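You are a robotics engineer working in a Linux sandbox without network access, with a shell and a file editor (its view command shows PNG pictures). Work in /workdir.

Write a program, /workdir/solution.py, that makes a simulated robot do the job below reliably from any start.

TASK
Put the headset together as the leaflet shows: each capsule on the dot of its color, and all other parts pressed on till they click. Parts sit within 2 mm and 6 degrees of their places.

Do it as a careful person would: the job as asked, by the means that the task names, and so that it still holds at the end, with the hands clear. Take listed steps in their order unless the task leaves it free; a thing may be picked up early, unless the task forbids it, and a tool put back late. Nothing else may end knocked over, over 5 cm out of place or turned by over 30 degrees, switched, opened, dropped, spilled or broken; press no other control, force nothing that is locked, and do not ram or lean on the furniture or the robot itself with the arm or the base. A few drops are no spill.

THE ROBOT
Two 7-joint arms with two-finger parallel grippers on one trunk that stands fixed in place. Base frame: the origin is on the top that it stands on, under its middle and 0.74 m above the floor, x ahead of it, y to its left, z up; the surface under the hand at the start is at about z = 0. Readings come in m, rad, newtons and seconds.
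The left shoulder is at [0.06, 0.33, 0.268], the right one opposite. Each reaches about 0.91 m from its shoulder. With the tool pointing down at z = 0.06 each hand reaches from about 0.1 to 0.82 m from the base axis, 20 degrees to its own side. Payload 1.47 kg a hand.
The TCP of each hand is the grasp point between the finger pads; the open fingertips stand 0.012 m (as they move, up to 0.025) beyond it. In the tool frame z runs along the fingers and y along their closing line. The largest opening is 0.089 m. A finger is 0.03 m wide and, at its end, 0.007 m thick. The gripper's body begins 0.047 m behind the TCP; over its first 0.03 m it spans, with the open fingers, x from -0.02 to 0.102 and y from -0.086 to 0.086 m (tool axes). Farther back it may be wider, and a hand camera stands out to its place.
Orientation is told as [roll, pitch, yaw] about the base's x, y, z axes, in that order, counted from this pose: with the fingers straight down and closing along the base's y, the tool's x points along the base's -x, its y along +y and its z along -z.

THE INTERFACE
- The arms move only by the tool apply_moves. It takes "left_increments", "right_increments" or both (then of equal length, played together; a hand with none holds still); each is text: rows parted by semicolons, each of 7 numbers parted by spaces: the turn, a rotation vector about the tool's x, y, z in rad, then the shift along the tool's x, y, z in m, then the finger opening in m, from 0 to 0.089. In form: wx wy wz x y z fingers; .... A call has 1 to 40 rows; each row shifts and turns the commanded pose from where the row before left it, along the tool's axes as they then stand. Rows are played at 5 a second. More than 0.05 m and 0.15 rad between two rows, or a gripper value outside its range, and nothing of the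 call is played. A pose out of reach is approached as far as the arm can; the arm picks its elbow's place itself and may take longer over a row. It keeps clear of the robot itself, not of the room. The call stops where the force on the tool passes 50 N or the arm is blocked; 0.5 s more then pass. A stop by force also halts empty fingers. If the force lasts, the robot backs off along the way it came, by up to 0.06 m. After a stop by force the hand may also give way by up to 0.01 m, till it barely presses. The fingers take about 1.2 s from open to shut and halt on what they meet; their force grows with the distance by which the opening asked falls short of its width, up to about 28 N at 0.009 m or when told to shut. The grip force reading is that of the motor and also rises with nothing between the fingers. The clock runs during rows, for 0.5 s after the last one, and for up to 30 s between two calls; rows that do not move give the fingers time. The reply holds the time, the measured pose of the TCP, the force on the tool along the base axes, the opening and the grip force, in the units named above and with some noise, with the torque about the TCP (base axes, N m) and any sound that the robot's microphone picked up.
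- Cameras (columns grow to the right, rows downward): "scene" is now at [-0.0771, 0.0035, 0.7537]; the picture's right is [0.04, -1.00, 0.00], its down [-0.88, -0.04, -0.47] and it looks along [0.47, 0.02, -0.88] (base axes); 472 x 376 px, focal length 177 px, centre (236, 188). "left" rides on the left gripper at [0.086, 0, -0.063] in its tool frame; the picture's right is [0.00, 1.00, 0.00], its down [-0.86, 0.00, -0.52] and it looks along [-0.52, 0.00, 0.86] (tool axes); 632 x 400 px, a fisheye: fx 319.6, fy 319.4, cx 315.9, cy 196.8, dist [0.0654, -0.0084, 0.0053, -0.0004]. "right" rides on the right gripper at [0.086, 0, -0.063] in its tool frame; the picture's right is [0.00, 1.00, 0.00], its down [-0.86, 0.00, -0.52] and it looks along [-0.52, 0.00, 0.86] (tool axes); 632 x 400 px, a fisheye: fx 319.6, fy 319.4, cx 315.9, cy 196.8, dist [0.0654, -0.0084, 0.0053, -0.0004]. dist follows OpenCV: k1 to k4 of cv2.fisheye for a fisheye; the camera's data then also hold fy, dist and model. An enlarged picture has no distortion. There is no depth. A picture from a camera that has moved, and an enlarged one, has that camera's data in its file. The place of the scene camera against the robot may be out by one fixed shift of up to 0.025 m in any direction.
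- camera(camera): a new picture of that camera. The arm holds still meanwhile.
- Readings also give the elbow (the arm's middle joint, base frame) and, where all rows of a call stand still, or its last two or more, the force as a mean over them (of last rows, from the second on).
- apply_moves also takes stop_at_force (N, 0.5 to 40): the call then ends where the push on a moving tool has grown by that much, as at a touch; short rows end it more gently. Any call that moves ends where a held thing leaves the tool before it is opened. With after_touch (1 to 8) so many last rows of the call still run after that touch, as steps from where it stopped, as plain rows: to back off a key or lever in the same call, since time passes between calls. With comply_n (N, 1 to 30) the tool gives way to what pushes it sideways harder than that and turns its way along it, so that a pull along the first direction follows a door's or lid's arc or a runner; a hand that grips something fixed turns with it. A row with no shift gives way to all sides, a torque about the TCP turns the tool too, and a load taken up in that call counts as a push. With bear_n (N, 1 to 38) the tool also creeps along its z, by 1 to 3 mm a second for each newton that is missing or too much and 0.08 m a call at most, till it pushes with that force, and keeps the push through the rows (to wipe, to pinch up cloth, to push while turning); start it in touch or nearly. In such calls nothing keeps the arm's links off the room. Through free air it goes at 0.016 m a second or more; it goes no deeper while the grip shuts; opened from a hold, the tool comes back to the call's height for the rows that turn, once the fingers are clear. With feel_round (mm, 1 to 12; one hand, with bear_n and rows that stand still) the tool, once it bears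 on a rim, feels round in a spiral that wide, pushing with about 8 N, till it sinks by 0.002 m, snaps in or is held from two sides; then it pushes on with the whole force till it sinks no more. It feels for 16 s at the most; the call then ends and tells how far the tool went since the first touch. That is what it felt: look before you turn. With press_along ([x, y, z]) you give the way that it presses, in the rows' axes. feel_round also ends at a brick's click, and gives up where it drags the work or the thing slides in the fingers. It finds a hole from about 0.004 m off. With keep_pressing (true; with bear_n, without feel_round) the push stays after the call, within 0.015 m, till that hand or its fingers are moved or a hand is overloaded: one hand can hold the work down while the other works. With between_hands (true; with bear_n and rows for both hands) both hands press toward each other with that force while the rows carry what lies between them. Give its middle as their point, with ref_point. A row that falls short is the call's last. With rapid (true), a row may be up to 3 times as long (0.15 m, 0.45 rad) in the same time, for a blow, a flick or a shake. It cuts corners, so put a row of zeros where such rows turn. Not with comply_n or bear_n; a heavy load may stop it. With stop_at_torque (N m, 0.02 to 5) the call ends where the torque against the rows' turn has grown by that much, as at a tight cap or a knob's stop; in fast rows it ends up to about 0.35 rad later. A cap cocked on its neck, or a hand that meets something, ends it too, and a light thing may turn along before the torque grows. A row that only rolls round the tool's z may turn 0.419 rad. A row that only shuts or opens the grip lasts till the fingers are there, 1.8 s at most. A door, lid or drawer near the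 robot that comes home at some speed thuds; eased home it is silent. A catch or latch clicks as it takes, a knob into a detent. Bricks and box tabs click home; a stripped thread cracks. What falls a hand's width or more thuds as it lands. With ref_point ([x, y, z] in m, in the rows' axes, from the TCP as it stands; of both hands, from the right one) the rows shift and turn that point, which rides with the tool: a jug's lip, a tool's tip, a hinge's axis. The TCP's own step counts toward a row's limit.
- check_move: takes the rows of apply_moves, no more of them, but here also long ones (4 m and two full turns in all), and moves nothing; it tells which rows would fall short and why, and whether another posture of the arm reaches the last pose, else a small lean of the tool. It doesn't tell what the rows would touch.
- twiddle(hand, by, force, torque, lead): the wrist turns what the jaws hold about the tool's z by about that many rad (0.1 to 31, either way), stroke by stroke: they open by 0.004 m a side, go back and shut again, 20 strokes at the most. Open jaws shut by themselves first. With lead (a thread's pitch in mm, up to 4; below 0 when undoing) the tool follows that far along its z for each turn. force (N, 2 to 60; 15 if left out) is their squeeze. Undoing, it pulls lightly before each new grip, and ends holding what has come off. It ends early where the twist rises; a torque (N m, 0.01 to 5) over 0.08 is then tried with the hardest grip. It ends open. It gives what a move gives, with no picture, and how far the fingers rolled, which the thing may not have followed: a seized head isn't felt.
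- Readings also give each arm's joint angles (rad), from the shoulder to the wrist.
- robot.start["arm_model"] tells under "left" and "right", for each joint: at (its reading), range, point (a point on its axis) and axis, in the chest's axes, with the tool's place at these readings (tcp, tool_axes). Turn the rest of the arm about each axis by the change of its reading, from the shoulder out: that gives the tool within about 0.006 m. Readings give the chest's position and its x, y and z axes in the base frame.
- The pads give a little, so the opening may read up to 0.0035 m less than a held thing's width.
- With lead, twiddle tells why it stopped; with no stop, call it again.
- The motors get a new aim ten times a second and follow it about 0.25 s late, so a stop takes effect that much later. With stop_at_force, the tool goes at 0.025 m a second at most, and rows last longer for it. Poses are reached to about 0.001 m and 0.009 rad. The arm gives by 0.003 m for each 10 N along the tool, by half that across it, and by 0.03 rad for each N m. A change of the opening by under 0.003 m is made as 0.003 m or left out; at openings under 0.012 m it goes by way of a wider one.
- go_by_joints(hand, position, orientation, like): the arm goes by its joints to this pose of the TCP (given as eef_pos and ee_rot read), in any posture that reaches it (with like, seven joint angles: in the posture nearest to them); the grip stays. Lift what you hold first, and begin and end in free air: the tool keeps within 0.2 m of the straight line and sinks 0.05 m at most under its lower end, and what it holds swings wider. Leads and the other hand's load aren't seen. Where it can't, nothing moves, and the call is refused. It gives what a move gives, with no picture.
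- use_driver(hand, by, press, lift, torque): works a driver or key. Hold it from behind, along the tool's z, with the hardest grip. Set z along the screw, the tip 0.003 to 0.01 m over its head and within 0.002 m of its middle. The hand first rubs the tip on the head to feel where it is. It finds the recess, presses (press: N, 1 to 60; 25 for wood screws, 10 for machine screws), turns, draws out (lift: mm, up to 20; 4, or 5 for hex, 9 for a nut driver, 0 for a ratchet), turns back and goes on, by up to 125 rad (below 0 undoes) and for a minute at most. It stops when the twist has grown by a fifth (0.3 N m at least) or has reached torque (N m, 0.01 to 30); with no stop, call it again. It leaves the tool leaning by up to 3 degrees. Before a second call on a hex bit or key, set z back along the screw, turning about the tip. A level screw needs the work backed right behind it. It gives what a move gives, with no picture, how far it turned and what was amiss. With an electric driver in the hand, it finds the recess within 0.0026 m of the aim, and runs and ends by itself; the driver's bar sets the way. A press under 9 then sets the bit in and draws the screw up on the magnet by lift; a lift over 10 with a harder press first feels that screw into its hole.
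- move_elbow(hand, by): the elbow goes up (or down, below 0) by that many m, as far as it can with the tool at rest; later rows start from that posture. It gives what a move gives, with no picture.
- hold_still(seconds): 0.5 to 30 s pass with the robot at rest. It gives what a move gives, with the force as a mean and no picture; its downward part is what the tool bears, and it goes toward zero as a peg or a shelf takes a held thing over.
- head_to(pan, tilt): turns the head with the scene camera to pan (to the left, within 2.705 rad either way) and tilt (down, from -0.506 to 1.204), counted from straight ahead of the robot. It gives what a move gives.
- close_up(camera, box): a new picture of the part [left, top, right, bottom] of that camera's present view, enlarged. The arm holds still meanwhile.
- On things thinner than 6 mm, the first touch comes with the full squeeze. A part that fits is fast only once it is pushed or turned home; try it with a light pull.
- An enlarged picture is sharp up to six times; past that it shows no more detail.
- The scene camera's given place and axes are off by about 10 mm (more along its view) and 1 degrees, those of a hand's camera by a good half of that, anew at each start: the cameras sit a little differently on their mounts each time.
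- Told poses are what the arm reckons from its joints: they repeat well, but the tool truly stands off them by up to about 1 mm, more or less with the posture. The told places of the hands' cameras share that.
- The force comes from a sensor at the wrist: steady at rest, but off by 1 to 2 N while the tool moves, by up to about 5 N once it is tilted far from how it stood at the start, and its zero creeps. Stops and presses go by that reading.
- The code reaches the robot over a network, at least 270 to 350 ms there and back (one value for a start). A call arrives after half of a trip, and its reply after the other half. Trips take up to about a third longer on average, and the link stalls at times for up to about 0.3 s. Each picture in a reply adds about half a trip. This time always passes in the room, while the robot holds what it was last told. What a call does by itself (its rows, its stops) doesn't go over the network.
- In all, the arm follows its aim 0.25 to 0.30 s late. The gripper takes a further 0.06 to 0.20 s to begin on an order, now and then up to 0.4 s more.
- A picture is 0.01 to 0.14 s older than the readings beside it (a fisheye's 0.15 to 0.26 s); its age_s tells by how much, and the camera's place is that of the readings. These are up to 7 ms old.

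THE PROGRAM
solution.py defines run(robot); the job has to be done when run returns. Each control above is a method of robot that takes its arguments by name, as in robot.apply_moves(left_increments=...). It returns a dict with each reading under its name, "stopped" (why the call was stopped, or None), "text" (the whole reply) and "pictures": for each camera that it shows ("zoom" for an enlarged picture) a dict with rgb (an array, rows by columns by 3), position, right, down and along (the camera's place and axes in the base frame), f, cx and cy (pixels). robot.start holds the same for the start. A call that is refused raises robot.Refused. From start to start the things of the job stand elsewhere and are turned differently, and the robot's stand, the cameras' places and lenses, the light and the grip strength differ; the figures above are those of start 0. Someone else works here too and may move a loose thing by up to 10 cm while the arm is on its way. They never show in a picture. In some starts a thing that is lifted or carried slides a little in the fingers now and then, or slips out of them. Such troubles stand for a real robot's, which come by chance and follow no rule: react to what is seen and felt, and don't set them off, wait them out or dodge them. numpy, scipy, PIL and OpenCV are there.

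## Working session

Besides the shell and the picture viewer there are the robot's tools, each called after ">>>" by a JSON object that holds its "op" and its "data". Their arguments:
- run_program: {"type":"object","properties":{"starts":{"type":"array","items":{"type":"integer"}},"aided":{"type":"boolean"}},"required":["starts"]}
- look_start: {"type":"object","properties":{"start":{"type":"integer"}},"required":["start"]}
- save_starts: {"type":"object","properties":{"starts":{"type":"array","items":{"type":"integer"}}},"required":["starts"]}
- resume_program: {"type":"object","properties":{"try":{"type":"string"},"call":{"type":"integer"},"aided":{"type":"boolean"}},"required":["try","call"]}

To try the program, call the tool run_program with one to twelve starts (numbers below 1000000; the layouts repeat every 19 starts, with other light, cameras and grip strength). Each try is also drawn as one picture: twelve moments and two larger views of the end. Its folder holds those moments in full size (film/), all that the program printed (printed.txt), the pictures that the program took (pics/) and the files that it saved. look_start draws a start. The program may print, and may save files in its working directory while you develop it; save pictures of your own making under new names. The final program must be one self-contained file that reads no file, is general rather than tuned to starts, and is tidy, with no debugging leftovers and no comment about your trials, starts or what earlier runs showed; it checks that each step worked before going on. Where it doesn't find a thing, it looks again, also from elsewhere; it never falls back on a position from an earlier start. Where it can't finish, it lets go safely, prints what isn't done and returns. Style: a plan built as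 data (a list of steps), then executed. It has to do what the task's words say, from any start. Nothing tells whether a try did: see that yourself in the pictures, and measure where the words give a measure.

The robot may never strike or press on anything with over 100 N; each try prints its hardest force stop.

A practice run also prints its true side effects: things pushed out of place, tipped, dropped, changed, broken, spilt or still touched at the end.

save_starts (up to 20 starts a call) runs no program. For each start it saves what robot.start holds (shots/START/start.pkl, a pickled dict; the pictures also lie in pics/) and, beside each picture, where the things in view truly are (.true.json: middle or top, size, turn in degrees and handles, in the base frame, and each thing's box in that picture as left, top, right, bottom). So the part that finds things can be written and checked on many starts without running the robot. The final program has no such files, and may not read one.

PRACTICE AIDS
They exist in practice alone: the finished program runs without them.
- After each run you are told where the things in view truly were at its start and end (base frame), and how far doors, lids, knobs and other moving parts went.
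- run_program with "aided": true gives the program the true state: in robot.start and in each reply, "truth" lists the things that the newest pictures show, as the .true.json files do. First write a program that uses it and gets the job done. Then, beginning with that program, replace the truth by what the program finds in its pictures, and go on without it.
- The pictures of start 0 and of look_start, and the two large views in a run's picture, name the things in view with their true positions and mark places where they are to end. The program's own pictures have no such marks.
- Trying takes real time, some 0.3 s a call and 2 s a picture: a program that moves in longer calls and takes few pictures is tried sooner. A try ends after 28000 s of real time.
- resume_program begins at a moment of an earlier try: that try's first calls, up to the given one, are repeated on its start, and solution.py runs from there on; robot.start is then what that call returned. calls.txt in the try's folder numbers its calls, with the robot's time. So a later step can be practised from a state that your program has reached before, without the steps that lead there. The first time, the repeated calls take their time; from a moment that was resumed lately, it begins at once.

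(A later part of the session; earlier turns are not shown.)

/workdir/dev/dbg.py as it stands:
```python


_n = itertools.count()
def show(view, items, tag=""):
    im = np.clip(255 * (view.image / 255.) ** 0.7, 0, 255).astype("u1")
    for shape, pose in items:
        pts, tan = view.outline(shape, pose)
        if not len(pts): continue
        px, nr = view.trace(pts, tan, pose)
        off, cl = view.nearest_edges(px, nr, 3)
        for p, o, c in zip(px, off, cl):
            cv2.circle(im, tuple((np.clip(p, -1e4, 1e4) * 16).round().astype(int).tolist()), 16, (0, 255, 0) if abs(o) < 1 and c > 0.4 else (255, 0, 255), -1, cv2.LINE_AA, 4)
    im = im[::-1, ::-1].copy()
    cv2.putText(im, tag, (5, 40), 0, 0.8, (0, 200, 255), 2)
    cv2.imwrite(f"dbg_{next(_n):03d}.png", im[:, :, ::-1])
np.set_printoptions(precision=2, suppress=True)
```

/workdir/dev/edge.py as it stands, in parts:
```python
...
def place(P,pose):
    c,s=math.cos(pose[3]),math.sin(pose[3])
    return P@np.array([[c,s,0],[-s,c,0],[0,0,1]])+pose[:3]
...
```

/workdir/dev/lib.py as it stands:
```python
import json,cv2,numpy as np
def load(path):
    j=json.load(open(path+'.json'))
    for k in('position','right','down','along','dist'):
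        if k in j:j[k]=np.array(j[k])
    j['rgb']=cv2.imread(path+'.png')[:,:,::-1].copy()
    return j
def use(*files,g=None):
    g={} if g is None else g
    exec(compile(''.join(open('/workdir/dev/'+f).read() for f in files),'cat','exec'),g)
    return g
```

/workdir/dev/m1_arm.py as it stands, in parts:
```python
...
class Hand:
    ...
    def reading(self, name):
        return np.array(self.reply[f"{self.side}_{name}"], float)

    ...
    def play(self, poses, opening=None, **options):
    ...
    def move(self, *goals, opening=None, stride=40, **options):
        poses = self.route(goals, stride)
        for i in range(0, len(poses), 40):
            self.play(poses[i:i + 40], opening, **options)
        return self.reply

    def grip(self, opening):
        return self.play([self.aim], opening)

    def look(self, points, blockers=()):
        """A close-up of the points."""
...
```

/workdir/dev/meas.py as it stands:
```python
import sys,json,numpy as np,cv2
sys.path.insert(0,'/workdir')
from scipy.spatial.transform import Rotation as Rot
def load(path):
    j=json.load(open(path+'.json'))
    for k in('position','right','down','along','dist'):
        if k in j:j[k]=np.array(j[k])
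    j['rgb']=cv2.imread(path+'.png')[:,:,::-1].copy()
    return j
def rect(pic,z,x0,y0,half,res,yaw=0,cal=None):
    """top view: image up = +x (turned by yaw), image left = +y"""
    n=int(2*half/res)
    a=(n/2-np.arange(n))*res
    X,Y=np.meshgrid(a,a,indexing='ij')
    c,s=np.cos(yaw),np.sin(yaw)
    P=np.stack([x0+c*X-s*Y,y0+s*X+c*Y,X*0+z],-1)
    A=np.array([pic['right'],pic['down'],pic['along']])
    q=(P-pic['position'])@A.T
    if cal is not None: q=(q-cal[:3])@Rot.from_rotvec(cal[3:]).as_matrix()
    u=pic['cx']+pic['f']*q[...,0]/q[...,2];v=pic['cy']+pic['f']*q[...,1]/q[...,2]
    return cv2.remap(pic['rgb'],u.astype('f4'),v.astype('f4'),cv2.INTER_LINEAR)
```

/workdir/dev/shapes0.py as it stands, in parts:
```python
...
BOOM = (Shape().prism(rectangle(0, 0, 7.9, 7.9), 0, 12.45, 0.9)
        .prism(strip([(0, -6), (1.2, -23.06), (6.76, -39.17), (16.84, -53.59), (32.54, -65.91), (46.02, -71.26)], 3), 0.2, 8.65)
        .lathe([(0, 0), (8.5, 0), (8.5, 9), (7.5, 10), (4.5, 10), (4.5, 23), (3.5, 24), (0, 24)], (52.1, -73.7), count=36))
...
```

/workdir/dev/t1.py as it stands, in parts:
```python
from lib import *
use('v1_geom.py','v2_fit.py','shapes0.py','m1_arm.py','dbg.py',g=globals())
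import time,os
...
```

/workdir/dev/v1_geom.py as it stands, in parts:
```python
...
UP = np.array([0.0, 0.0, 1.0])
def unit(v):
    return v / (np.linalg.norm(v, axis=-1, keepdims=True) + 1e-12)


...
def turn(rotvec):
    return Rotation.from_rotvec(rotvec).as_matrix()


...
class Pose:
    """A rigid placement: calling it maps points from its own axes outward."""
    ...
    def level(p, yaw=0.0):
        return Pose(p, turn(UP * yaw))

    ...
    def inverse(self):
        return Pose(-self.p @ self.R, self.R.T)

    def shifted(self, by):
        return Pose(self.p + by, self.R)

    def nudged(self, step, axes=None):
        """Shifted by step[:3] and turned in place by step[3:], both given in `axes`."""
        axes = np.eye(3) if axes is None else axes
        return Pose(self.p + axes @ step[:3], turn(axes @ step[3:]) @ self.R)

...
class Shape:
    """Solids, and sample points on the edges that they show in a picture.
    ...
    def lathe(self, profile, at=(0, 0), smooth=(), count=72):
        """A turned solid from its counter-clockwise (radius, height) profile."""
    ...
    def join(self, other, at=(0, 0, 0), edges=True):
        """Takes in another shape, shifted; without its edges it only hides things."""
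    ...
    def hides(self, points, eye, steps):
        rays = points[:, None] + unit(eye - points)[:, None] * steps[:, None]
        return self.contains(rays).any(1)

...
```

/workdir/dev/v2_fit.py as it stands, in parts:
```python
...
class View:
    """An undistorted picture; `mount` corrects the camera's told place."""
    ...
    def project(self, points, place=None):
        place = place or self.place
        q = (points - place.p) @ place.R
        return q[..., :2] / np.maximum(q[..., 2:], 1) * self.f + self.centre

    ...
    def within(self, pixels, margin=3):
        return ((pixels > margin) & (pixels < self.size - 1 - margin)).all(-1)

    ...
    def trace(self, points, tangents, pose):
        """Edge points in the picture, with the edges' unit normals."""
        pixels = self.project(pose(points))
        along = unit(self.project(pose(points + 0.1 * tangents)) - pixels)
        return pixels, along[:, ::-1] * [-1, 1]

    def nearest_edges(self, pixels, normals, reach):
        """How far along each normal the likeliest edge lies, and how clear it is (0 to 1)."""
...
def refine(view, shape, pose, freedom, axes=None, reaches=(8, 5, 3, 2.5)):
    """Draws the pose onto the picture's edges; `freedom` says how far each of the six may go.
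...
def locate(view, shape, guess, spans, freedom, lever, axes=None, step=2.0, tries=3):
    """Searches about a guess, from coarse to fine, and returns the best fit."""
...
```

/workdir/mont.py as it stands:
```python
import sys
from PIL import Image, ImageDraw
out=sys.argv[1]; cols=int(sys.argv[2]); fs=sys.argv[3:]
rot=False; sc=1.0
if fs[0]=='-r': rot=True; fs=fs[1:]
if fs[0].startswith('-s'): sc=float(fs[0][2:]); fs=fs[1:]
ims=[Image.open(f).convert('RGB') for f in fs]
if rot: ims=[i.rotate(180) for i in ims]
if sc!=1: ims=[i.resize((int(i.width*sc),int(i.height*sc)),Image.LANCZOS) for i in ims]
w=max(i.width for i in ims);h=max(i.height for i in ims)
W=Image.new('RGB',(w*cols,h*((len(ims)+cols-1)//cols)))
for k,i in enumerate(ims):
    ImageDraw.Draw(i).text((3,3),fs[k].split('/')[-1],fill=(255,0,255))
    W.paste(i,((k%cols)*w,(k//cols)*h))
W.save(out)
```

View /tmp/m.png

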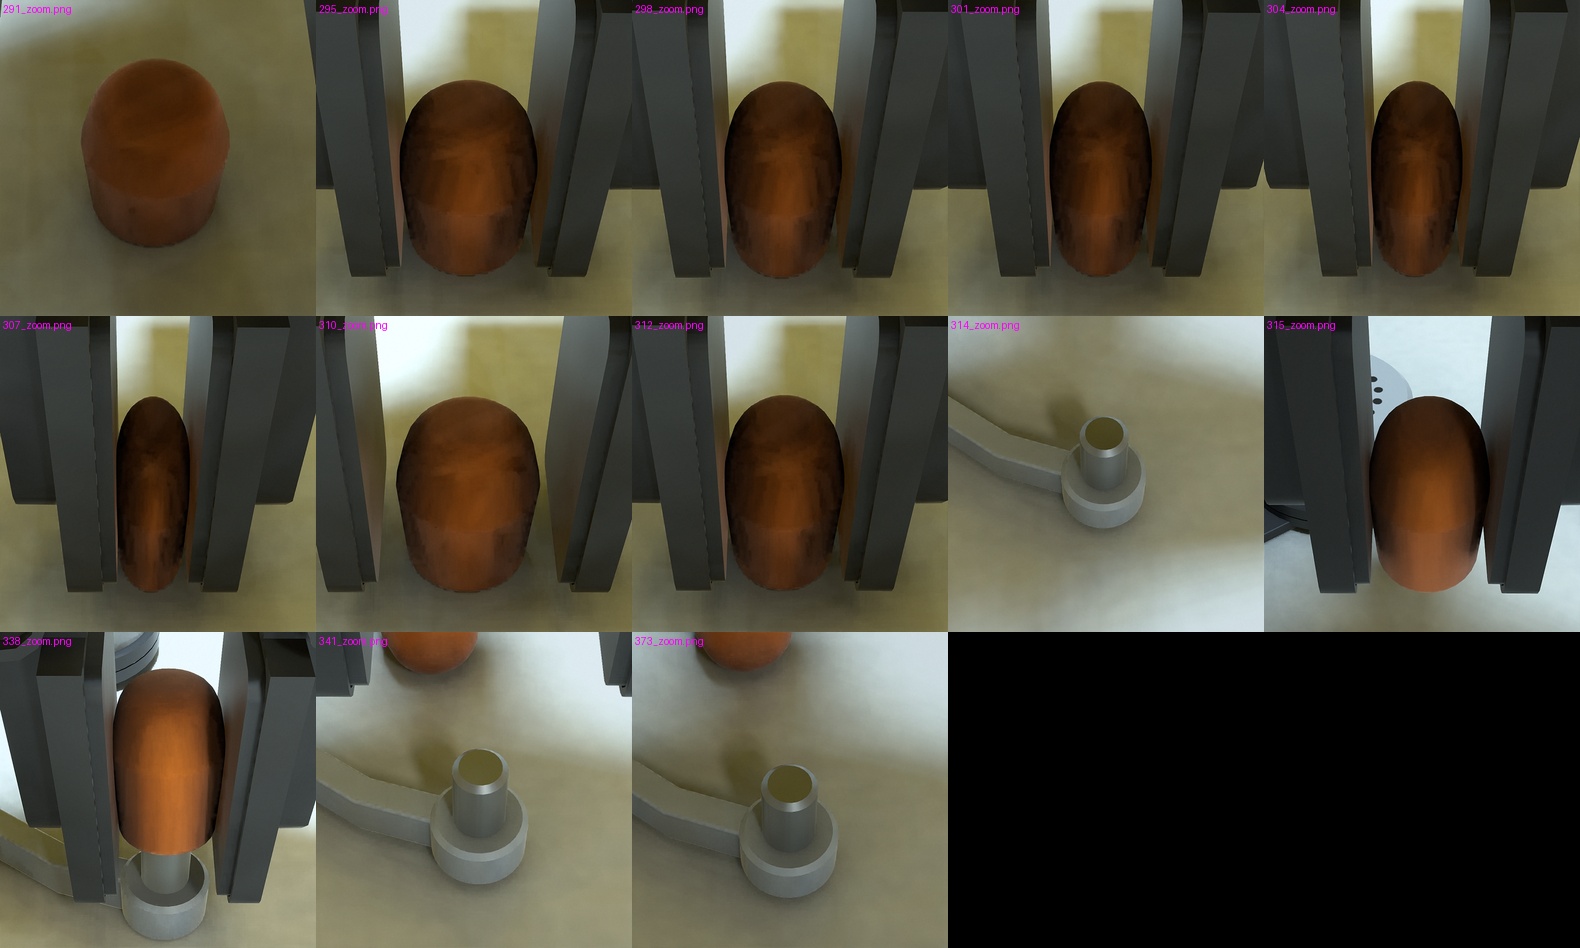

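```bash
cd /workdir
cat dev/bundle.py dev/pm.py | head -150; ls runs/008_start0/pics | grep png | tr '\n' ' '
```

```text
from meas import *
from edge import *
def bundle(items,par,free,reaches=(14,10,8,6,4,3,3,3),verbose=True,viewsig=0.15,prior={}):
    """items: (view, camname, builder(par)->Shape, posename). par: dict name->float"""
    par=dict(par)
    for i,it in enumerate(items):
        for a in 'xyz': par.setdefault(f'v{id(it[0])}{a}',0.)
    vfree=sorted({f'v{id(it[0])}{a}' for it in items for a in 'xyz'})
    p0=dict(par)
    def pts(par,it,cache,idx=None):
        v,cam,build,pn=it
        if build not in cache: cache[build]=build(par)
        sh=cache[build]
        v.setcal(np.array([par[cam+str(k)] for k in range(6)]))
        pose=np.array([par[pn+k] for k in('x','y','z')]+[par[pn+'a']*0.01])
        pose[:3]+=[par[f'v{id(v)}{a}'] for a in 'xyz']
        if idx is None: idx=sh.visible(unplace(v.C,pose))
        e=sh.e[idx]
        return idx,v.project(place(e[:,:3],pose)),v.project(place(e[:,:3]+0.1*e[:,3:6],pose)),len(sh.e)
    names=list(free)+vfree
    for reach in reaches:
        cache={};obs=[]
        for it in items:
            idx,uv,uv2,n=pts(par,it,cache)
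            t=unit(uv2-uv);nr=np.stack([-t[:,1],t[:,0]],1)
            h,w=it[0].img.shape[:2]
            ok=(uv>4).all(1)&(uv[:,0]<w-5)&(uv[:,1]<h-5)
            idx,uv,nr=idx[ok],uv[ok],nr[ok]
            off,st=it[0].peaks(uv,nr,reach)
            wt=np.clip((st-0.012)/0.04,0,1)
            obs.append((idx,uv,nr,off,wt,n))
        r=np.concatenate([o[3] for o in obs]);w0=np.concatenate([o[4] for o in obs])
        J=np.zeros((len(r),len(names)));offs=np.cumsum([0]+[len(o[0]) for o in obs])
        for k,nm in enumerate(names):
            q=dict(par);q[nm]+=1e-3
            isdim='_' in nm
            c2={} if isdim else cache
            for j,(it,o) in enumerate(zip(items,obs)):
                if not isdim and not(nm.startswith(f'v{id(it[0])}') or nm[:-1] in(it[1],it[3])): continue
                _,uv,_,n=pts(q,it,c2,o[0])
                if n!=o[5]: continue
                J[offs[j]:offs[j+1],k]=((uv-o[1])*o[2]).sum(1)/1e-3
        d=np.zeros(len(names))
        sig=np.array([viewsig if n in vfree else prior.get(n,3.0) for n in names])
        cur=np.array([par[n]-p0[n] for n in names])
        for _ in range(8):
            e=r-J@d;w=w0/(1+(e/(0.2*reach))**2)**2/25
            d=np.linalg.solve(J.T@(J*w[:,None])+np.diag(1/sig**2),J.T@(w*r)-cur/sig**2)
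        for n,x in zip(names,d): par[n]+=x
        e=r-J@d
        if verbose: print('reach',reach,'inl',np.round([((abs(e)<1)&(w0>0.3))[a:b].mean() for a,b in zip(offs[:-1],offs[1:])],2))
    cov=np.linalg.inv(J.T@(J*w[:,None])+np.diag(1/sig**2))
    print(' '.join(f'{n}={par[n]:.2f}({np.sqrt(cov[k,k]):.2f})' for k,n in enumerate(names) if n not in vfree))
    print('view offs',[[round(par[f'v{id(it[0])}{a}'],2) for a in 'xyz'] for it in items])
    ims={}
    cache={}
    for it in items:
        idx,uv,uv2,n=pts(par,it,cache)
        im=ims.setdefault(id(it[0]),np.clip(255*(it[0].pic['rgb']/255.)**0.6,0,255).astype('u1'))
        t=unit(uv2-uv);nr=np.stack([-t[:,1],t[:,0]],1)
        off,st=it[0].peaks(uv,nr,3)
        for p,o,s in zip(uv,off,st):
            cv2.circle(im,tuple((p*16).round().astype(int).tolist()),16,(0,255,0) if abs(o)<1 and s>0.02 else (255,0,255),-1,cv2.LINE_AA,4)
    return par,list(ims.values())
def sheet(ims,cols,out='/workdir/pics/m.png',sc=1.0):
    ims=[cv2.resize(i[::-1,::-1],None,fx=sc,fy=sc,interpolation=cv2.INTER_AREA) for i in ims]
    ims+=[ims[0]*0]*(-len(ims)%cols)
    cv2.imwrite(out,np.vstack([np.hstack(ims[i:i+cols]) for i in range(0,len(ims),cols)])[:,:,::-1])
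from edge import *
def box(cx,cy,a,b): return [(cx-a,cy-b),(cx+a,cy-b),(cx+a,cy+b),(cx-a,cy+b)]
def frame(p):
    s=Shape()
    for sx in(-1,1):
        at=(sx*p['f_half'],0)
        s.lathe([(0,p['f_z0']),(p['f_R'],p['f_z0']),(p['f_R'],p['f_h']),(p['f_Rb'],p['f_h']),(p['f_Rb'],p['f_hb1']),(p['f_Rb2'],p['f_hb']),(p['f_Ri2'],p['f_hb']),(p['f_Ri'],p['f_hi1']),(p['f_Ri'],p['f_fl']),(0,p['f_fl'])],at)
        s.ring(p['f_dot'],p['f_dz'],at,72)
        s.prism(box(at[0],(20+p['f_ny'])/2,p['f_nw'],(p['f_ny']-20)/2),p['f_nz0'],p['f_nz'])
    s.prism([(p[f'f_lx{i}'],p[f'f_ly{i}']) for i in range(8)],0,p['f_lz'],gap=1.1)
    s.prism(box(p['f_px'],p['f_py'],p['f_pa'],p['f_pb']),p['f_lz'],p['f_pz'],gap=0.7)
    return s
def capsule(p):
    s=Shape().lathe([(0,0),(p['c_R'],0),(p['c_R'],p['c_h1']),(p['c_R2'],p['c_h']),(0,p['c_h'])])
    return s.ring(p['c_m'],p['c_mz'],n=72).ring(p['c_d'],p['c_dz'],n=36)
def grille(p):
    s=Shape().lathe([(0,0),(p['g_R'],0),(p['g_R'],p['g_h1']),(p['g_R2'],p['g_h']),(0,p['g_h'])])
    for k,n in enumerate((1,6,12,18)):
        for i in range(n):
            a=2*np.pi*i/n+(p[f'g_a{k}']*0.01 if k else 0);r=p[f'g_r{k}'] if k else 0
            s.ring(p['g_d'],p['g_dz'],(r*np.cos(a),r*np.sin(a)),n=8)
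    return s
NU=9
def cushion(p):
    return Shape().lathe([(p[f'u_r{i}'],p[f'u_z{i}']) for i in range(NU)],smooth=(2,3,4,5,6))
def foam(p):
    return Shape().lathe([(0,0),(p['w_R0'],0),(p['w_R'],p['w_h1']),(p['w_R2'],p['w_h2']),(p['w_R3'],p['w_h']),(0,p['w_h'])],smooth=(3,4))
def boom(p):
    s=Shape().prism(box(0,0,p['b_a'],p['b_b']),0,p['b_h'],gap=0.9)
    c=np.array([(p[f'b_x{i}'],p[f'b_y{i}']) for i in range(6)])
    t=unit(np.gradient(c,axis=0));n=np.stack([-t[:,1],t[:,0]],1)*p['b_w']
    s.prism(np.vstack([c-n,(c+n)[::-1]]),p['b_z0'],p['b_z1'])
    s.lathe([(0,p['b_tz']),(p['b_R'],p['b_tz']),(p['b_R'],p['b_h1']),(p['b_R2'],p['b_h2']),(p['b_r'],p['b_h2']),(p['b_r'],p['b_h3']),(p['b_r2'],p['b_h4']),(0,p['b_h4'])],(p['b_px'],p['b_py']),n=36)
    return s
000_left.png 000_right.png 000_scene.png 004_zoom.png 010_zoom.png 011_zoom.png 019_zoom.png 026_zoom.png 027_zoom.png 035_zoom.png 041_zoom.png 042_zoom.png 071_zoom.png 076_zoom.png 078_zoom.png 085_zoom.png 086_zoom.png 114_zoom.png 119_zoom.png 123_zoom.png 127_zoom.png 133_zoom.png 136_zoom.png 141_zoom.png 144_zoom.png 148_zoom.png 152_zoom.png 154_zoom.png 155_zoom.png 171_zoom.png 175_zoom.png 208_zoom.png 
```

```bash
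cd /workdir; P=runs/008_start0/pics; python3 mont.py /tmp/m.png 4 -r -s0.62 $P/{119,123,127,133,136,141,144,148,152,171,175,208}_zoom.png
```

```text
(no output)
```

View /tmp/m.png

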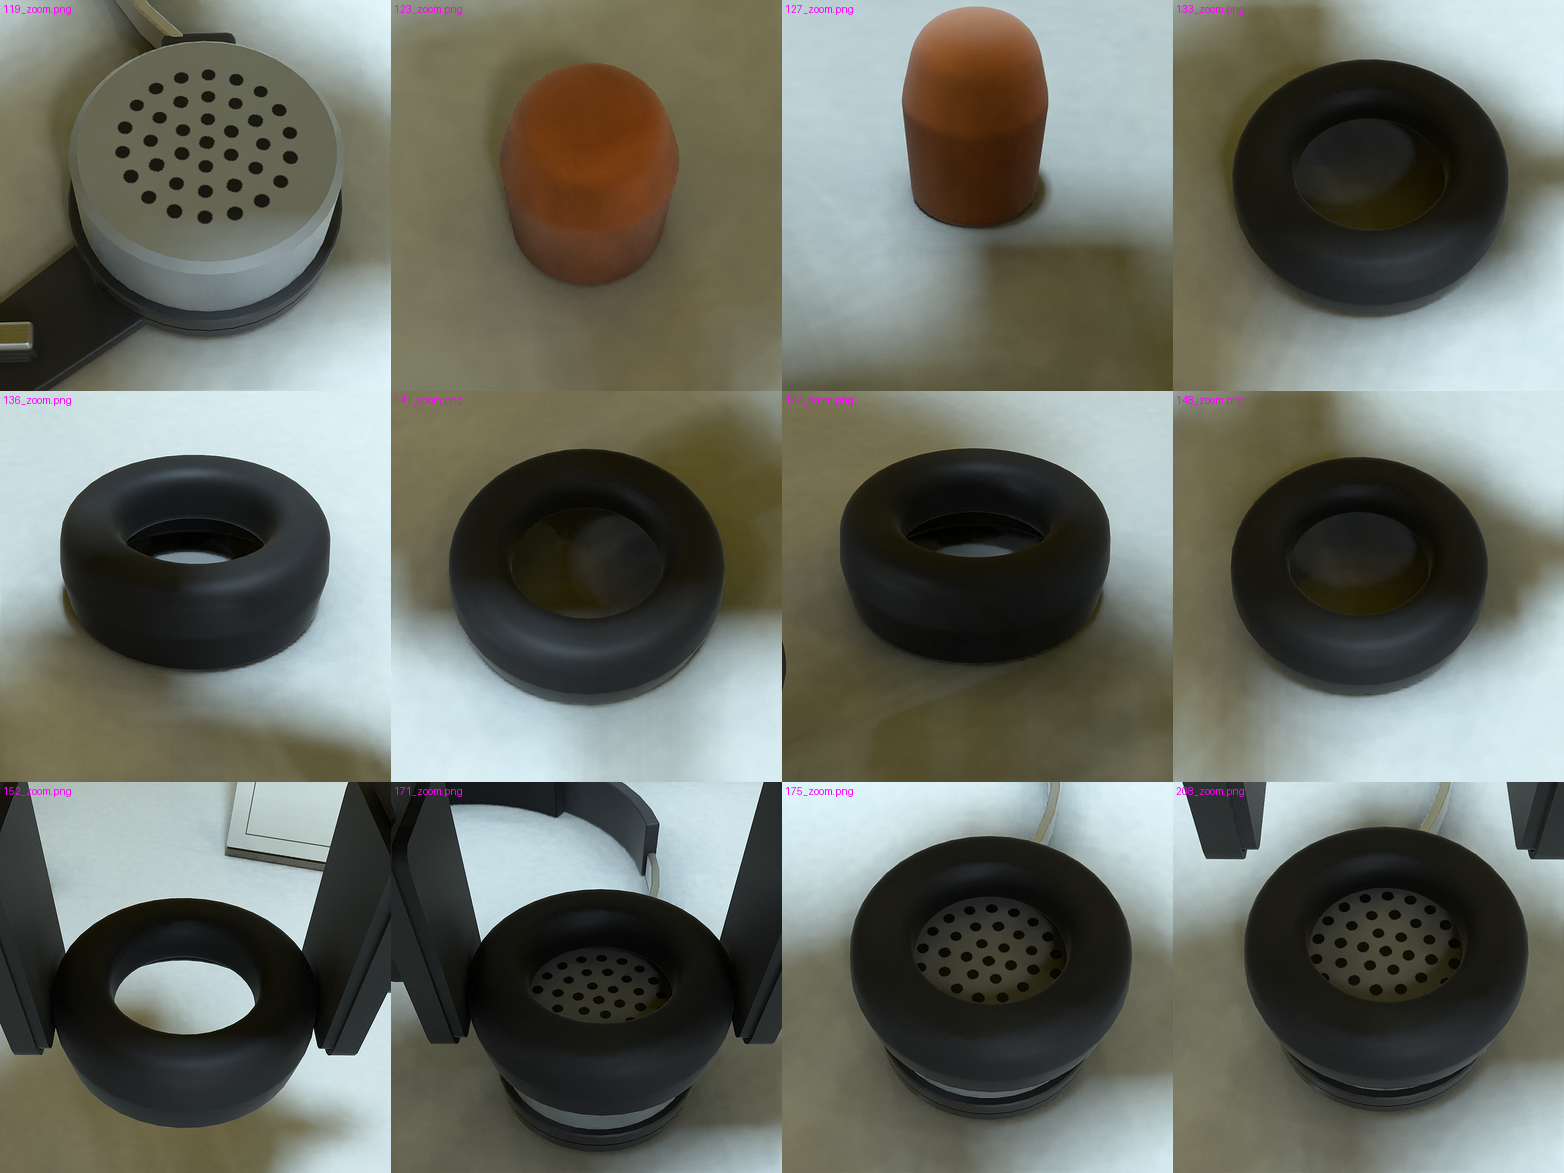

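```bash
cd /workdir/dev; cat > dimfit.py <<'E'
from lib import *
g=use('v1_geom.py','v2_fit.py','shapes0.py','m1_arm.py','dbg.py'); globals().update(g)
ML=Pose([2.84,-1.16,13.52],turn(0.01*np.array([0.55,-0.82,-0.13])))
def vis(shape,eye):
    e=shape.edges; sight=eye-e[:,:3]
    fa,fb=(sight*e[:,6:9]).sum(1)>0,(sight*e[:,9:12]).sum(1)>0
    idx=np.nonzero((fa^fb)|(fa&(e[:,12]>0)))[0]
    l=e[idx,:3]+0.15*unit(e[idx,6:9]+e[idx,9:12])
    return idx[~shape.hides(l,eye,np.r_[0,np.geomspace(0.4,60,28)])]
def dimfit(build,x,sig,items,reaches=(12,8,6,4,3,3,3),viewsig=0.25):
    """items: list of (view,pose,group); pose xy free per view"""
    x=np.array(x,float);x0=x.copy();n=len(x);poses=[it[1] for it in items]
    groups=sorted({it[2] for it in items}); tot=np.zeros(n+3*len(groups)+2*len(items))
    S=np.r_[sig,[3,3,0.01]*len(groups),[viewsig]*2*len(items)]
    for reach in reaches:
        sh=build(x);alts=[build(x+1e-3*e) for e in np.eye(n)]
        Js,rs,ws=[],[],[]
        for k,(v,_,gr) in enumerate(items):
            pose=poses[k]; idx=vis(sh,pose.inverse()(v.place.p)); e=sh.edges[idx]
            px,nr=v.trace(e[:,:3],e[:,3:6],pose); ok=v.within(px); idx,e,px,nr=idx[ok],e[ok],px[ok],nr[ok]
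            off,cl=v.nearest_edges(px,nr,reach)
            J=np.zeros((len(px),len(tot)))
            for j,a in enumerate(alts):
                if len(a.edges)==len(sh.edges): J[:,j]=((v.project(pose(a.edges[idx,:3]))-px)*nr).sum(1)/1e-3
            for c,j in enumerate((0,1,5)):
                col=((v.project(pose.nudged(1e-4*np.eye(6)[j])(e[:,:3]))-px)*nr).sum(1)/1e-4
                J[:,n+3*groups.index(gr)+c]=col
                if c<2: J[:,n+3*len(groups)+2*k+c]=col
            Js.append(J);rs.append(off);ws.append(cl)
        J,r,w0=np.vstack(Js),np.concatenate(rs),np.concatenate(ws);d=np.zeros(len(tot))
        for _ in range(8):
            w=w0/(1+((r-J@d)/(0.3*reach))**2)**2/9
            d=np.linalg.solve(J.T@(J*w[:,None])+np.diag(S**-2.),J.T@(w*r)-tot/S**2)
        tot+=d;x=x+d[:n]
        for k,it in enumerate(items):
            a=d[n+3*groups.index(it[2]):][:3];b=d[n+3*len(groups)+2*k:][:2]
            poses[k]=poses[k].nudged(np.r_[a[:2]+b,0,0,0,a[2]])
    sh=build(x)
    print('x',list(x.round(2)));
    for (v,_,_),p in zip(items,poses):
        f=refine(v,sh,p,[1,1,0,0,0,0],reaches=(3,2.5)); print(p.p, round(f.quality,2), f.count); show(v,[(sh,p)])
    return x
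E
cat > g6.py <<'E'
from dimfit import *
import os,glob
os.chdir('/tmp'); [os.remove(f) for f in glob.glob('dbg_*.png')]
V=lambda r,n: View(load(f'/workdir/runs/{r}_start0/pics/{n}_zoom'),ML)
def cush(x):
    r0,r1,z1,ro,zo,rt,zt,ri,zi,rl,zl=x
    a=np.linspace(0,np.pi/2,6)
    outer=np.c_[rt+(ro-rt)*np.cos(a),zo+(zt-zo)*np.sin(a)]
    inner=np.c_[rt-(rt-ri)*np.sin(a),zi+(zt-zi)*np.cos(a)][1:]
    prof=np.vstack([[(24,0),(r0,0),(r1,z1)],outer,inner,[(rl,zl),(24,zl)]])
    return Shape().lathe(prof,smooth=range(2,14))
items=[(V('008',n),Pose([335.4,201.8,0]),0) for n in (133,136,141,144,148)]
x=dimfit(cush,[27,27.2,4.5,28.4,9,22,16.8,15.3,11,16,8.2],[1]*11,items)
print(cush(x).solids[0][0].round(2).tolist())
def foam(x):
    r0,r1,z1,r2,z2,r3,z3,r4,z4,r5,z5=x
    return Shape().lathe([(0,0),(r0,0),(r1,z1),(r2,z2),(r3,z3),(r4,z4),(r5,z5),(0,z5)],smooth=range(2,7))
items=[(V('008',n),Pose([373.7,-193,0]),0) for n in (123,127)]+[(V('015',291),Pose([373.7,-193,0]),0)]
x=dimfit(foam,[9.3,10.2,13.5,9.5,17.5,8.4,20.5,6.8,22.4,4.5,23.4],[.7]*11,items)
E
python3 g6.py; cd /tmp; python3 /workdir/mont.py /tmp/m.png 4 -s0.62 dbg_*.png
```

```text
x [np.float64(27.18), np.float64(28.26), np.float64(4.31), np.float64(28.7), np.float64(9.42), np.float64(21.98), np.float64(17.88), np.float64(15.24), np.float64(11.02), np.float64(15.87), np.float64(8.28)]
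[335.35 201.7    0.  ] 0.72 172
[335.38 201.71   0.  ] 0.51 172
[335.23 201.85   0.  ] 0.68 172
[335.22 201.64   0.  ] 0.5 174
[335.55 201.55   0.  ] 0.71 172
[[24.0, 0.0], [27.18, 0.0], [28.26, 4.31], [28.7, 9.42], [28.37, 12.03], [27.42, 14.39], [25.93, 16.27], [24.06, 17.47], [21.98, 17.88], [19.9, 17.55], [18.02, 16.57], [16.53, 15.05], [15.57, 13.14], [15.24, 11.02], [15.87, 8.28], [24.0, 8.28]]
x [np.float64(9.5), np.float64(10.46), np.float64(13.75), np.float64(9.54), np.float64(17.53), np.float64(8.47), np.float64(20.54), np.float64(6.83), np.float64(22.31), np.float64(4.5), np.float64(23.38)]
[ 373.78 -193.14    0.  ] 0.77 100
[ 373.71 -193.06    0.  ] 0.9 100
[ 373.82 -193.1     0.  ] 0.77 100
```

View /tmp/m.png

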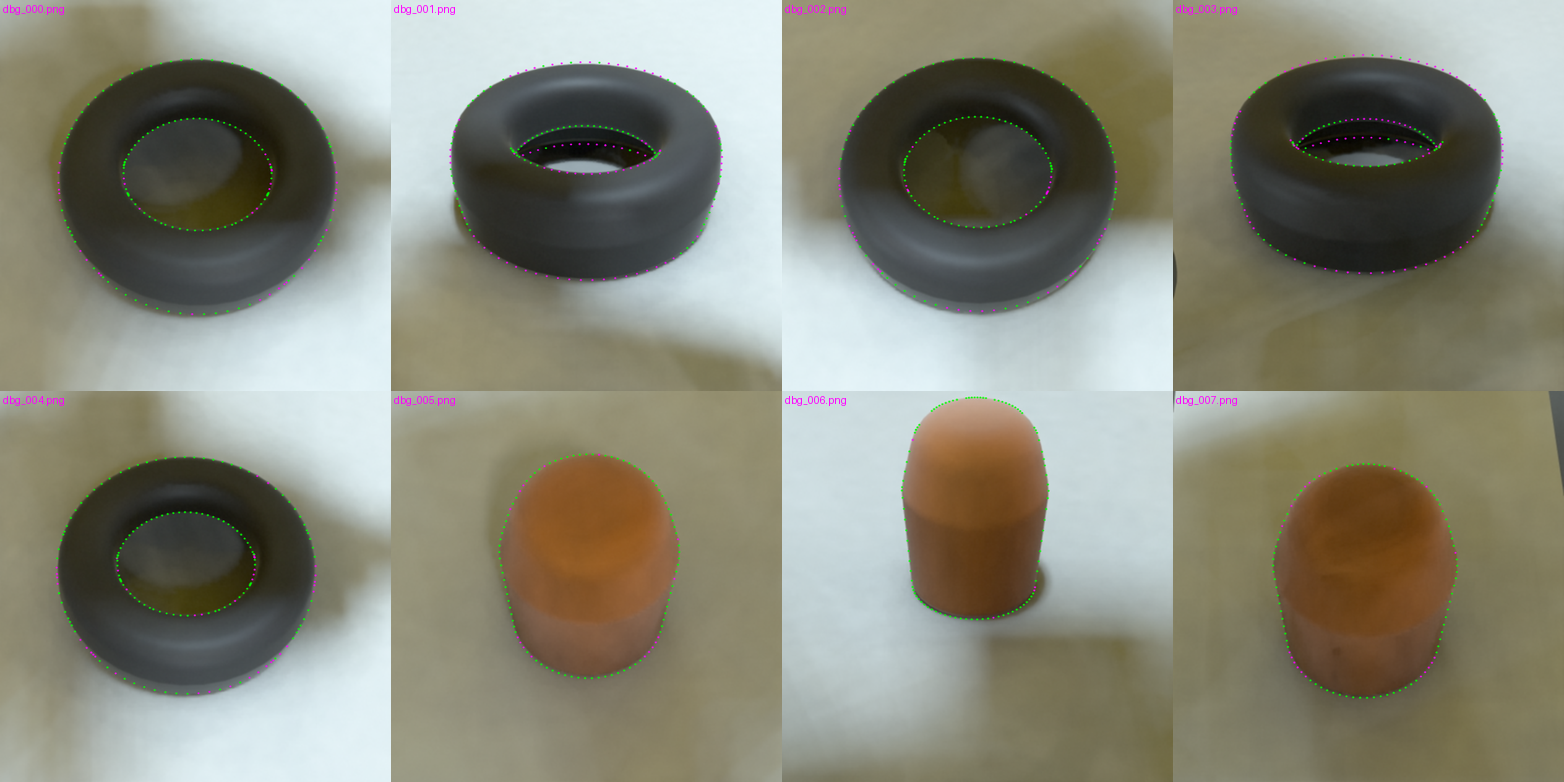

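```bash
cd /workdir/dev; cat > g7.py <<'E'
from dimfit import *
import os,glob
os.chdir('/tmp'); [os.remove(f) for f in glob.glob('dbg_*.png')]
V=lambda r,n: View(load(f'/workdir/runs/{r}_start0/pics/{n}_zoom'),ML)
def cush(x):
    p=x[1:].reshape(-1,2)
    prof=np.vstack([[(24,0),(x[0],0)],p,[(24,p[-1,1])]])
    return Shape().lathe(prof,smooth=range(2,len(p)+1))
items=[(V('008',n),Pose([335.4,201.8,0]),0) for n in (133,136,141,144,148)]
x=dimfit(cush,[27.1,27.6,4.5,28.5,9,28.2,12.4,27,14.9,25,16.5,22,17,19,16.6,16.8,15.2,15.5,12.4,15.5,8.4],[.5]*21,items,reaches=(8,6,5,4,3,3,3,3))
print(cush(x).solids[0][0].round(2).tolist())
E
python3 g7.py | tail -6
cat > x8.py <<'E'


FOAM = Shape().lathe([(0, 0), (9.5, 0), (10.45, 13.75), (9.55, 17.5), (8.45, 20.55), (6.85, 22.3), (4.5, 23.4), (0, 23.4)], smooth=range(2, 7))
def squashed(shape, f):
    s = Shape().join(shape)
    s.edges = s.edges * [1, f, 1, 1, f, 1, 1, 1 / f, 1, 1, 1 / f, 1, 1]
    s.solids = []
    return s
def ball(p, r): return np.array(p) + r * np.vstack([np.eye(3), -np.eye(3)])
def run(robot):
    h, R = Hand(robot, "left"), Hand(robot, "right")
    h.mount = Pose([2.84, -1.16, 13.52], turn(np.array([0.55, -0.82, -0.13]) * 0.01))
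    B = Pose.level([300.2, 86.6, 2.8], np.radians(-85.64))
    h.move(Pose.level([373, -193, 100], 0), Pose.level([373, -193, 60], 0), opening=36)
    v = h.look(ball([373, -193, 12], 22))
    f = locate(v, FOAM, Pose([373, -193, 0]), [4, 4, 0, 0, 0, 0], [5, 5, 0.1, 0, 0, 0], 10)
    print("foam", f.pose.p, f.quality); show(v, [(FOAM, f.pose)], "foam")
    goal = Pose.level(f.pose.p + UP * (4 + 25.4), 0)
    h.move(goal.shifted(UP * 20), goal)
    h.grip(10)
    h.play([h.aim] * 2)
    held = h.pose.inverse() * f.pose
    held.p[1] = -0.4
    def measure(held):
        g = h.pose * held
        v = h.look(ball(g([0, 0, 12]), 22))
        fits = []
        for k in np.arange(0.5, 0.8, 0.03):
            S = squashed(FOAM, k)
            fits.append((locate(v, S, g, [2, 0, 0, 0, 0, 0], [5, 1, 0.1, 0.003, 0.003, 0], 10, h.pose.R, step=1, tries=1), k, S))
        f, k, S = max(fits, key=lambda a: a[0].quality)
        now = h.pose.inverse() * f.pose
        print("held", k, h.opening, held.p, "->", now.p, Rotation.from_matrix(now.R).as_euler("zyx", degrees=True), f.quality, f.count); show(v, [(S, f.pose)], "held")
        return now
    held = measure(held)
    h.move(goal.shifted(UP * 60), Pose.level([380, 120, 250], 0))
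    g = Pose([380, 120, 250], turn([-1.1, 0, 0]))
    h.move(g)
    block = (h.pose * held).p
    Rr = turn(UP * np.pi / 2) @ turn([0, -0.9, 0])
    cam = Pose([0, 0, 0], Rr) * R.camera
    goal = Pose(block - 180 * cam.R[:, 2] - cam.p, Rr)
    R.move(Pose(goal.p + [0, -80, 30], Rr), goal)
    R.play([R.aim])
    R.look(ball(block, 12))
    R.move(Pose(goal.p + [0, -80, 30], Rr), Pose.level([330, -450, 330]))
    h.reply = R.reply
    h.move(Pose.level([380, 120, 250], 0))
    pin = B([52.1, -73.7, 10])
    h.move(Pose.level(pin + [10, 0, 75], 0))
    v = h.look(ball(pin + UP * 5, 30), [(FOAM, h.pose * held)])
    f = locate(v, BOOM, B, [3, 3, 0, 0, 0, 0], [5, 5, 0.1, 0, 0, 0.02], 50)
    print("boom", f.pose.p, f.pose.yaw, f.quality); show(v, [(BOOM, f.pose)], "pin")
    held = measure(held)
    pin = f.pose([52.1, -73.7, 10])
    goal = Pose.level(pin - held.p, 0)
    bias = np.zeros(3)
    for _ in range(4):
        h.move(goal.shifted(bias + UP * 28), goal.shifted(bias + UP * 16), stride=4)
        e = (h.pose.p - goal.p) * [1, 1, 0]
        if np.linalg.norm(e) < 0.3: break
        bias = bias - e
    for _ in range(18):
        h.play([h.aim.shifted(-UP * 1.5)] * 2)
        print("  foam", (h.pose * held).p - pin)
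        if "heard" in h.reply or h.reading("ft_force")[2] > 14: break
    h.look(ball(pin + UP * 12, 25))
E
cat v1_geom.py v2_fit.py shapes0.py m1_arm.py dbg.py x8.py > ../solution.py
```

```text
[335.22 201.76   0.  ] 0.69 174
[335.5  201.69   0.  ] 0.66 177
[335.23 201.66   0.  ] 0.72 171
[335.13 201.58   0.  ] 0.65 171
[335.45 201.52   0.  ] 0.7 170
[[24.0, 0.0], [27.0, 0.0], [27.93, 4.44], [28.69, 8.82], [28.13, 12.48], [27.16, 15.06], [25.2, 16.6], [22.0, 17.0], [19.0, 16.6], [16.53, 15.33], [15.36, 12.44], [15.75, 8.29], [24.0, 8.29]]
```

>>> {"op": "resume_program", "data": {"try": "014_start0", "call": 243}}

```text
start 0: the program ran to its end; ended at 430 s after 30 calls; force stops 0; side effects: hs windscreen is still touched; picture: runs/016_start0/film.png
truly, at the start (base frame, m): headset frame middle [0.395, 0.019, 0.009], turned -89.0 degrees; blue speaker capsule middle [0.187, -0.134, 0.009], turned 113.0 degrees; red speaker capsule middle [0.255, 0.237, 0.009], turned 66.0 degrees; speaker grille middle [0.327, -0.118, 0.008], turned 78.0 degrees; ear cushion middle [0.335, 0.202, 0.008], turned -130.0 degrees; speaker grille middle [0.48, -0.251, 0.008], turned -62.0 degrees; ear cushion middle [0.16, -0.242, 0.008], turned -151.0 degrees; microphone boom middle [0.5, 0.349, 0.012], turned -83.0 degrees; foam windscreen middle [0.373, -0.193, 0.012], turned 4.0 degrees; headset leaflet middle [0.622, 0.022, 0.133], turned -90.0 degrees
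truly, at the end (base frame, m): headset frame middle [0.394, 0.016, 0.013], turned -87.0 degrees; speaker grille middle [0.333, -0.046, 0.019], turned 78.0 degrees; ear cushion middle [0.333, -0.046, 0.028], turned -143.0 degrees; speaker grille middle [0.327, 0.053, 0.019], turned -60.0 degrees; ear cushion middle [0.16, -0.242, 0.008], turned -151.0 degrees; microphone boom middle [0.264, 0.056, 0.014], turned -85.0 degrees; foam windscreen middle [0.229, 0.027, 0.034], turned 18.0 degrees; headset leaflet middle [0.622, 0.022, 0.133], turned -90.0 degrees
39 -29.65] [-0.23 -0.12 -0.  ] 0.6125587593761562 75
  392.9 left p[380.1 121.3 249.9] err[ 0.1  1.3 -0.1] tilt0.002 F[0.3 0.2 0.3] T[-0.04  0.03  0.  ] w13.3 g8.0 
  395.5 left p[380.3 120.7 249.2] err[ 0.3  0.7 -0.8] tilt1.102 F[-0.2 -0.3  0.5] T[ 0.08 -0.02  0.02] w13.3 g8.2 
  399.6 right p[382.   19.5 287.1] err[ 0.7 -0.2 -0. ] tilt0.901 F[-0.3 -0.2  0.2] T[ 0.01 -0.03 -0.03] w74.9 g0.0 
  400.7 right p[382.   19.5 287.1] err[ 0.7 -0.2 -0. ] tilt0.903 F[-0.3 -0.2  0.1] T[ 0.04 -0.02 -0.02] w74.9 g0.2 
  405.6 right p[ 330.  -450.5  329.6] err[ 0.  -0.5 -0.4] tilt0.005 F[-0.5  0.   0.3] T[ 0.   -0.05  0.01] w74.9 g0.1 
  408.1 left p[380.1 120.2 249.7] err[ 0.1  0.2 -0.3] tilt0.000 F[ 0.1 -0.4  0.2] T[0.03 0.01 0.  ] w13.3 g8.2 
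  410.1 left p[241.   30.3  87.5] err[ 0.3  1.3 -0.3] tilt0.003 F[ 0.4 -0.3  0.4] T[0.03 0.06 0.  ] w13.3 g8.0 
boom [300.2   87.06   2.84] -1.492137487132913 0.7926985250088119
held 0.7100000000000002 13.299999999999999 [  0.48  -0.39 -29.65] -> [  1.68  -0.47 -29.64] [-0.23 -0.12  0.01] 0.7097593762805752 62
  414.6 left p[229.9  30.4  58.5] err[0.8 0.6 0. ] tilt0.000 F[-0.1 -0.1  0.3] T[ 0.01 -0.02  0.  ] w13.3 g7.6 
  417.0 left p[228.9  30.1  58.4] err[ 0.5  0.9 -0.1] tilt0.002 F[-0.2 -0.2  0.3] T[ 0.03 -0.03  0.  ] w13.3 g8.0 
  419.3 left p[229.3  29.9  58.2] err[ 0.7  1.  -0.3] tilt0.002 F[-0.1 -0.3  0.2] T[ 0.04 -0.02  0.01] w13.3 g7.9 
  420.6 left p[229.5  29.8  57.5] err[0.9 0.9 0.5] tilt0.000 F[-0.1 -0.4  0.4] T[ 0.05 -0.01  0.  ] w13.3 g7.0 
  foam [ 0.36  0.   15.02]
  421.8 left p[229.4  29.7  55.7] err[0.8 0.8 0.2] tilt0.003 F[-0.1 -0.4  1. ] T[0.04 0.   0.  ] w13.3 g7.6 
  foam [ 0.2  -0.16 13.22]
  423.1 left p[229.4  29.5  54.5] err[0.8 0.6 0.5] tilt0.002 F[-0.3 -0.3  1.3] T[0.04 0.02 0.  ] w13.3 g7.7 
  foam [ 0.2  -0.3  12.02]
  424.4 left p[229.4  29.3  52.8] err[0.8 0.4 0.3] tilt0.003 F[-0.2 -0.4  1.8] T[0.03 0.02 0.  ] w13.3 g7.8 
  foam [ 0.2  -0.56 10.32]
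  425.7 left p[229.5  29.2  52.5] err[0.9 0.3 1.5] tilt0.002 F[-0.1  0.2  3.4] T[0.05 0.01 0.  ] w13.3 g7.2 
  foam [ 0.3  -0.6  10.02]
  427.1 left p[229.8  28.6  52.1] err[ 1.2 -0.3  2.6] tilt0.003 F[0.4 0.8 6.7] T[ 0.04 -0.01  0.  ] w13.7 g7.5 
  foam [ 0.6  -1.25  9.62]
  428.4 left p[230.   28.   51.5] err[ 1.4 -0.9  3.5] tilt0.003 F[-0.8  2.3 12.6] T[0.12 0.04 0.  ] w13.7 g7.9 
  foam [ 0.8  -1.85  9.02]
  429.7 left p[229.9  27.3  51.1] err[ 1.3 -1.6  4.6] tilt0.004 F[-1.2  2.2 14.7] T[ 0.1   0.06 -0.01] w13.7 g7.7 
  foam [ 0.7  -2.59  8.62]
```

```bash
cd /workdir; head -22 runs/016_start0/printed.txt | cut -c1-170;  python3 mont.py /tmp/m.png 4 -s0.62 runs/016_start0/dbg_00[13].png $(ls runs/016_start0/pics/*zoom.png | sed -n '4p;$p')
```

```text
  383.5 left p[ 372.4 -192.5   59.4] err[-0.6  0.5 -0.6] tilt0.004 F[ 0.  -0.3  0.5] T[0.03 0.   0.  ] w35.9 g0.1 
foam [ 374.06 -193.11   -0.03] 0.7817368300853673
  385.6 left p[ 374.1 -192.3   29.5] err[0.  0.8 0.1] tilt0.003 F[-0.1 -0.1  0.2] T[ 0.01 -0.03  0.  ] w35.9 g0.1 
  387.3 left p[ 373.8 -192.3   29.5] err[-0.3  0.8  0.1] tilt0.002 F[-0.2 -0.1  0.3] T[ 0.01 -0.02  0.  ] w13.7 g8.1 
  388.6 left p[ 373.8 -192.3   29.6] err[-0.3  0.8  0.2] tilt0.002 F[-0.3 -0.2  0.4] T[ 0.02 -0.05  0.  ] w13.7 g8.2 
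held 0.6800000000000002 13.700000000000001 [  0.31  -0.4  -29.63] -> [  0.48  -0.39 -29.65] [-0.23 -0.12 -0.  ] 0.6125587593761562 75
  392.9 left p[380.1 121.3 249.9] err[ 0.1  1.3 -0.1] tilt0.002 F[0.3 0.2 0.3] T[-0.04  0.03  0.  ] w13.3 g8.0 
  395.5 left p[380.3 120.7 249.2] err[ 0.3  0.7 -0.8] tilt1.102 F[-0.2 -0.3  0.5] T[ 0.08 -0.02  0.02] w13.3 g8.2 
  399.6 right p[382.   19.5 287.1] err[ 0.7 -0.2 -0. ] tilt0.901 F[-0.3 -0.2  0.2] T[ 0.01 -0.03 -0.03] w74.9 g0.0 
  400.7 right p[382.   19.5 287.1] err[ 0.7 -0.2 -0. ] tilt0.903 F[-0.3 -0.2  0.1] T[ 0.04 -0.02 -0.02] w74.9 g0.2 
  405.6 right p[ 330.  -450.5  329.6] err[ 0.  -0.5 -0.4] tilt0.005 F[-0.5  0.   0.3] T[ 0.   -0.05  0.01] w74.9 g0.1 
  408.1 left p[380.1 120.2 249.7] err[ 0.1  0.2 -0.3] tilt0.000 F[ 0.1 -0.4  0.2] T[0.03 0.01 0.  ] w13.3 g8.2 
  410.1 left p[241.   30.3  87.5] err[ 0.3  1.3 -0.3] tilt0.003 F[ 0.4 -0.3  0.4] T[0.03 0.06 0.  ] w13.3 g8.0 
boom [300.2   87.06   2.84] -1.492137487132913 0.7926985250088119
held 0.7100000000000002 13.299999999999999 [  0.48  -0.39 -29.65] -> [  1.68  -0.47 -29.64] [-0.23 -0.12  0.01] 0.7097593762805752 62
  414.6 left p[229.9  30.4  58.5] err[0.8 0.6 0. ] tilt0.000 F[-0.1 -0.1  0.3] T[ 0.01 -0.02  0.  ] w13.3 g7.6 
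  417.0 left p[228.9  30.1  58.4] err[ 0.5  0.9 -0.1] tilt0.002 F[-0.2 -0.2  0.3] T[ 0.03 -0.03  0.  ] w13.3 g8.0 
  419.3 left p[229.3  29.9  58.2] err[ 0.7  1.  -0.3] tilt0.002 F[-0.1 -0.3  0.2] T[ 0.04 -0.02  0.01] w13.3 g7.9 
  420.6 left p[229.5  29.8  57.5] err[0.9 0.9 0.5] tilt0.000 F[-0.1 -0.4  0.4] T[ 0.05 -0.01  0.  ] w13.3 g7.0 
  foam [ 0.36  0.   15.02]
  421.8 left p[229.4  29.7  55.7] err[0.8 0.8 0.2] tilt0.003 F[-0.1 -0.4  1. ] T[0.04 0.   0.  ] w13.3 g7.6 
  foam [ 0.2  -0.16 13.22]
```

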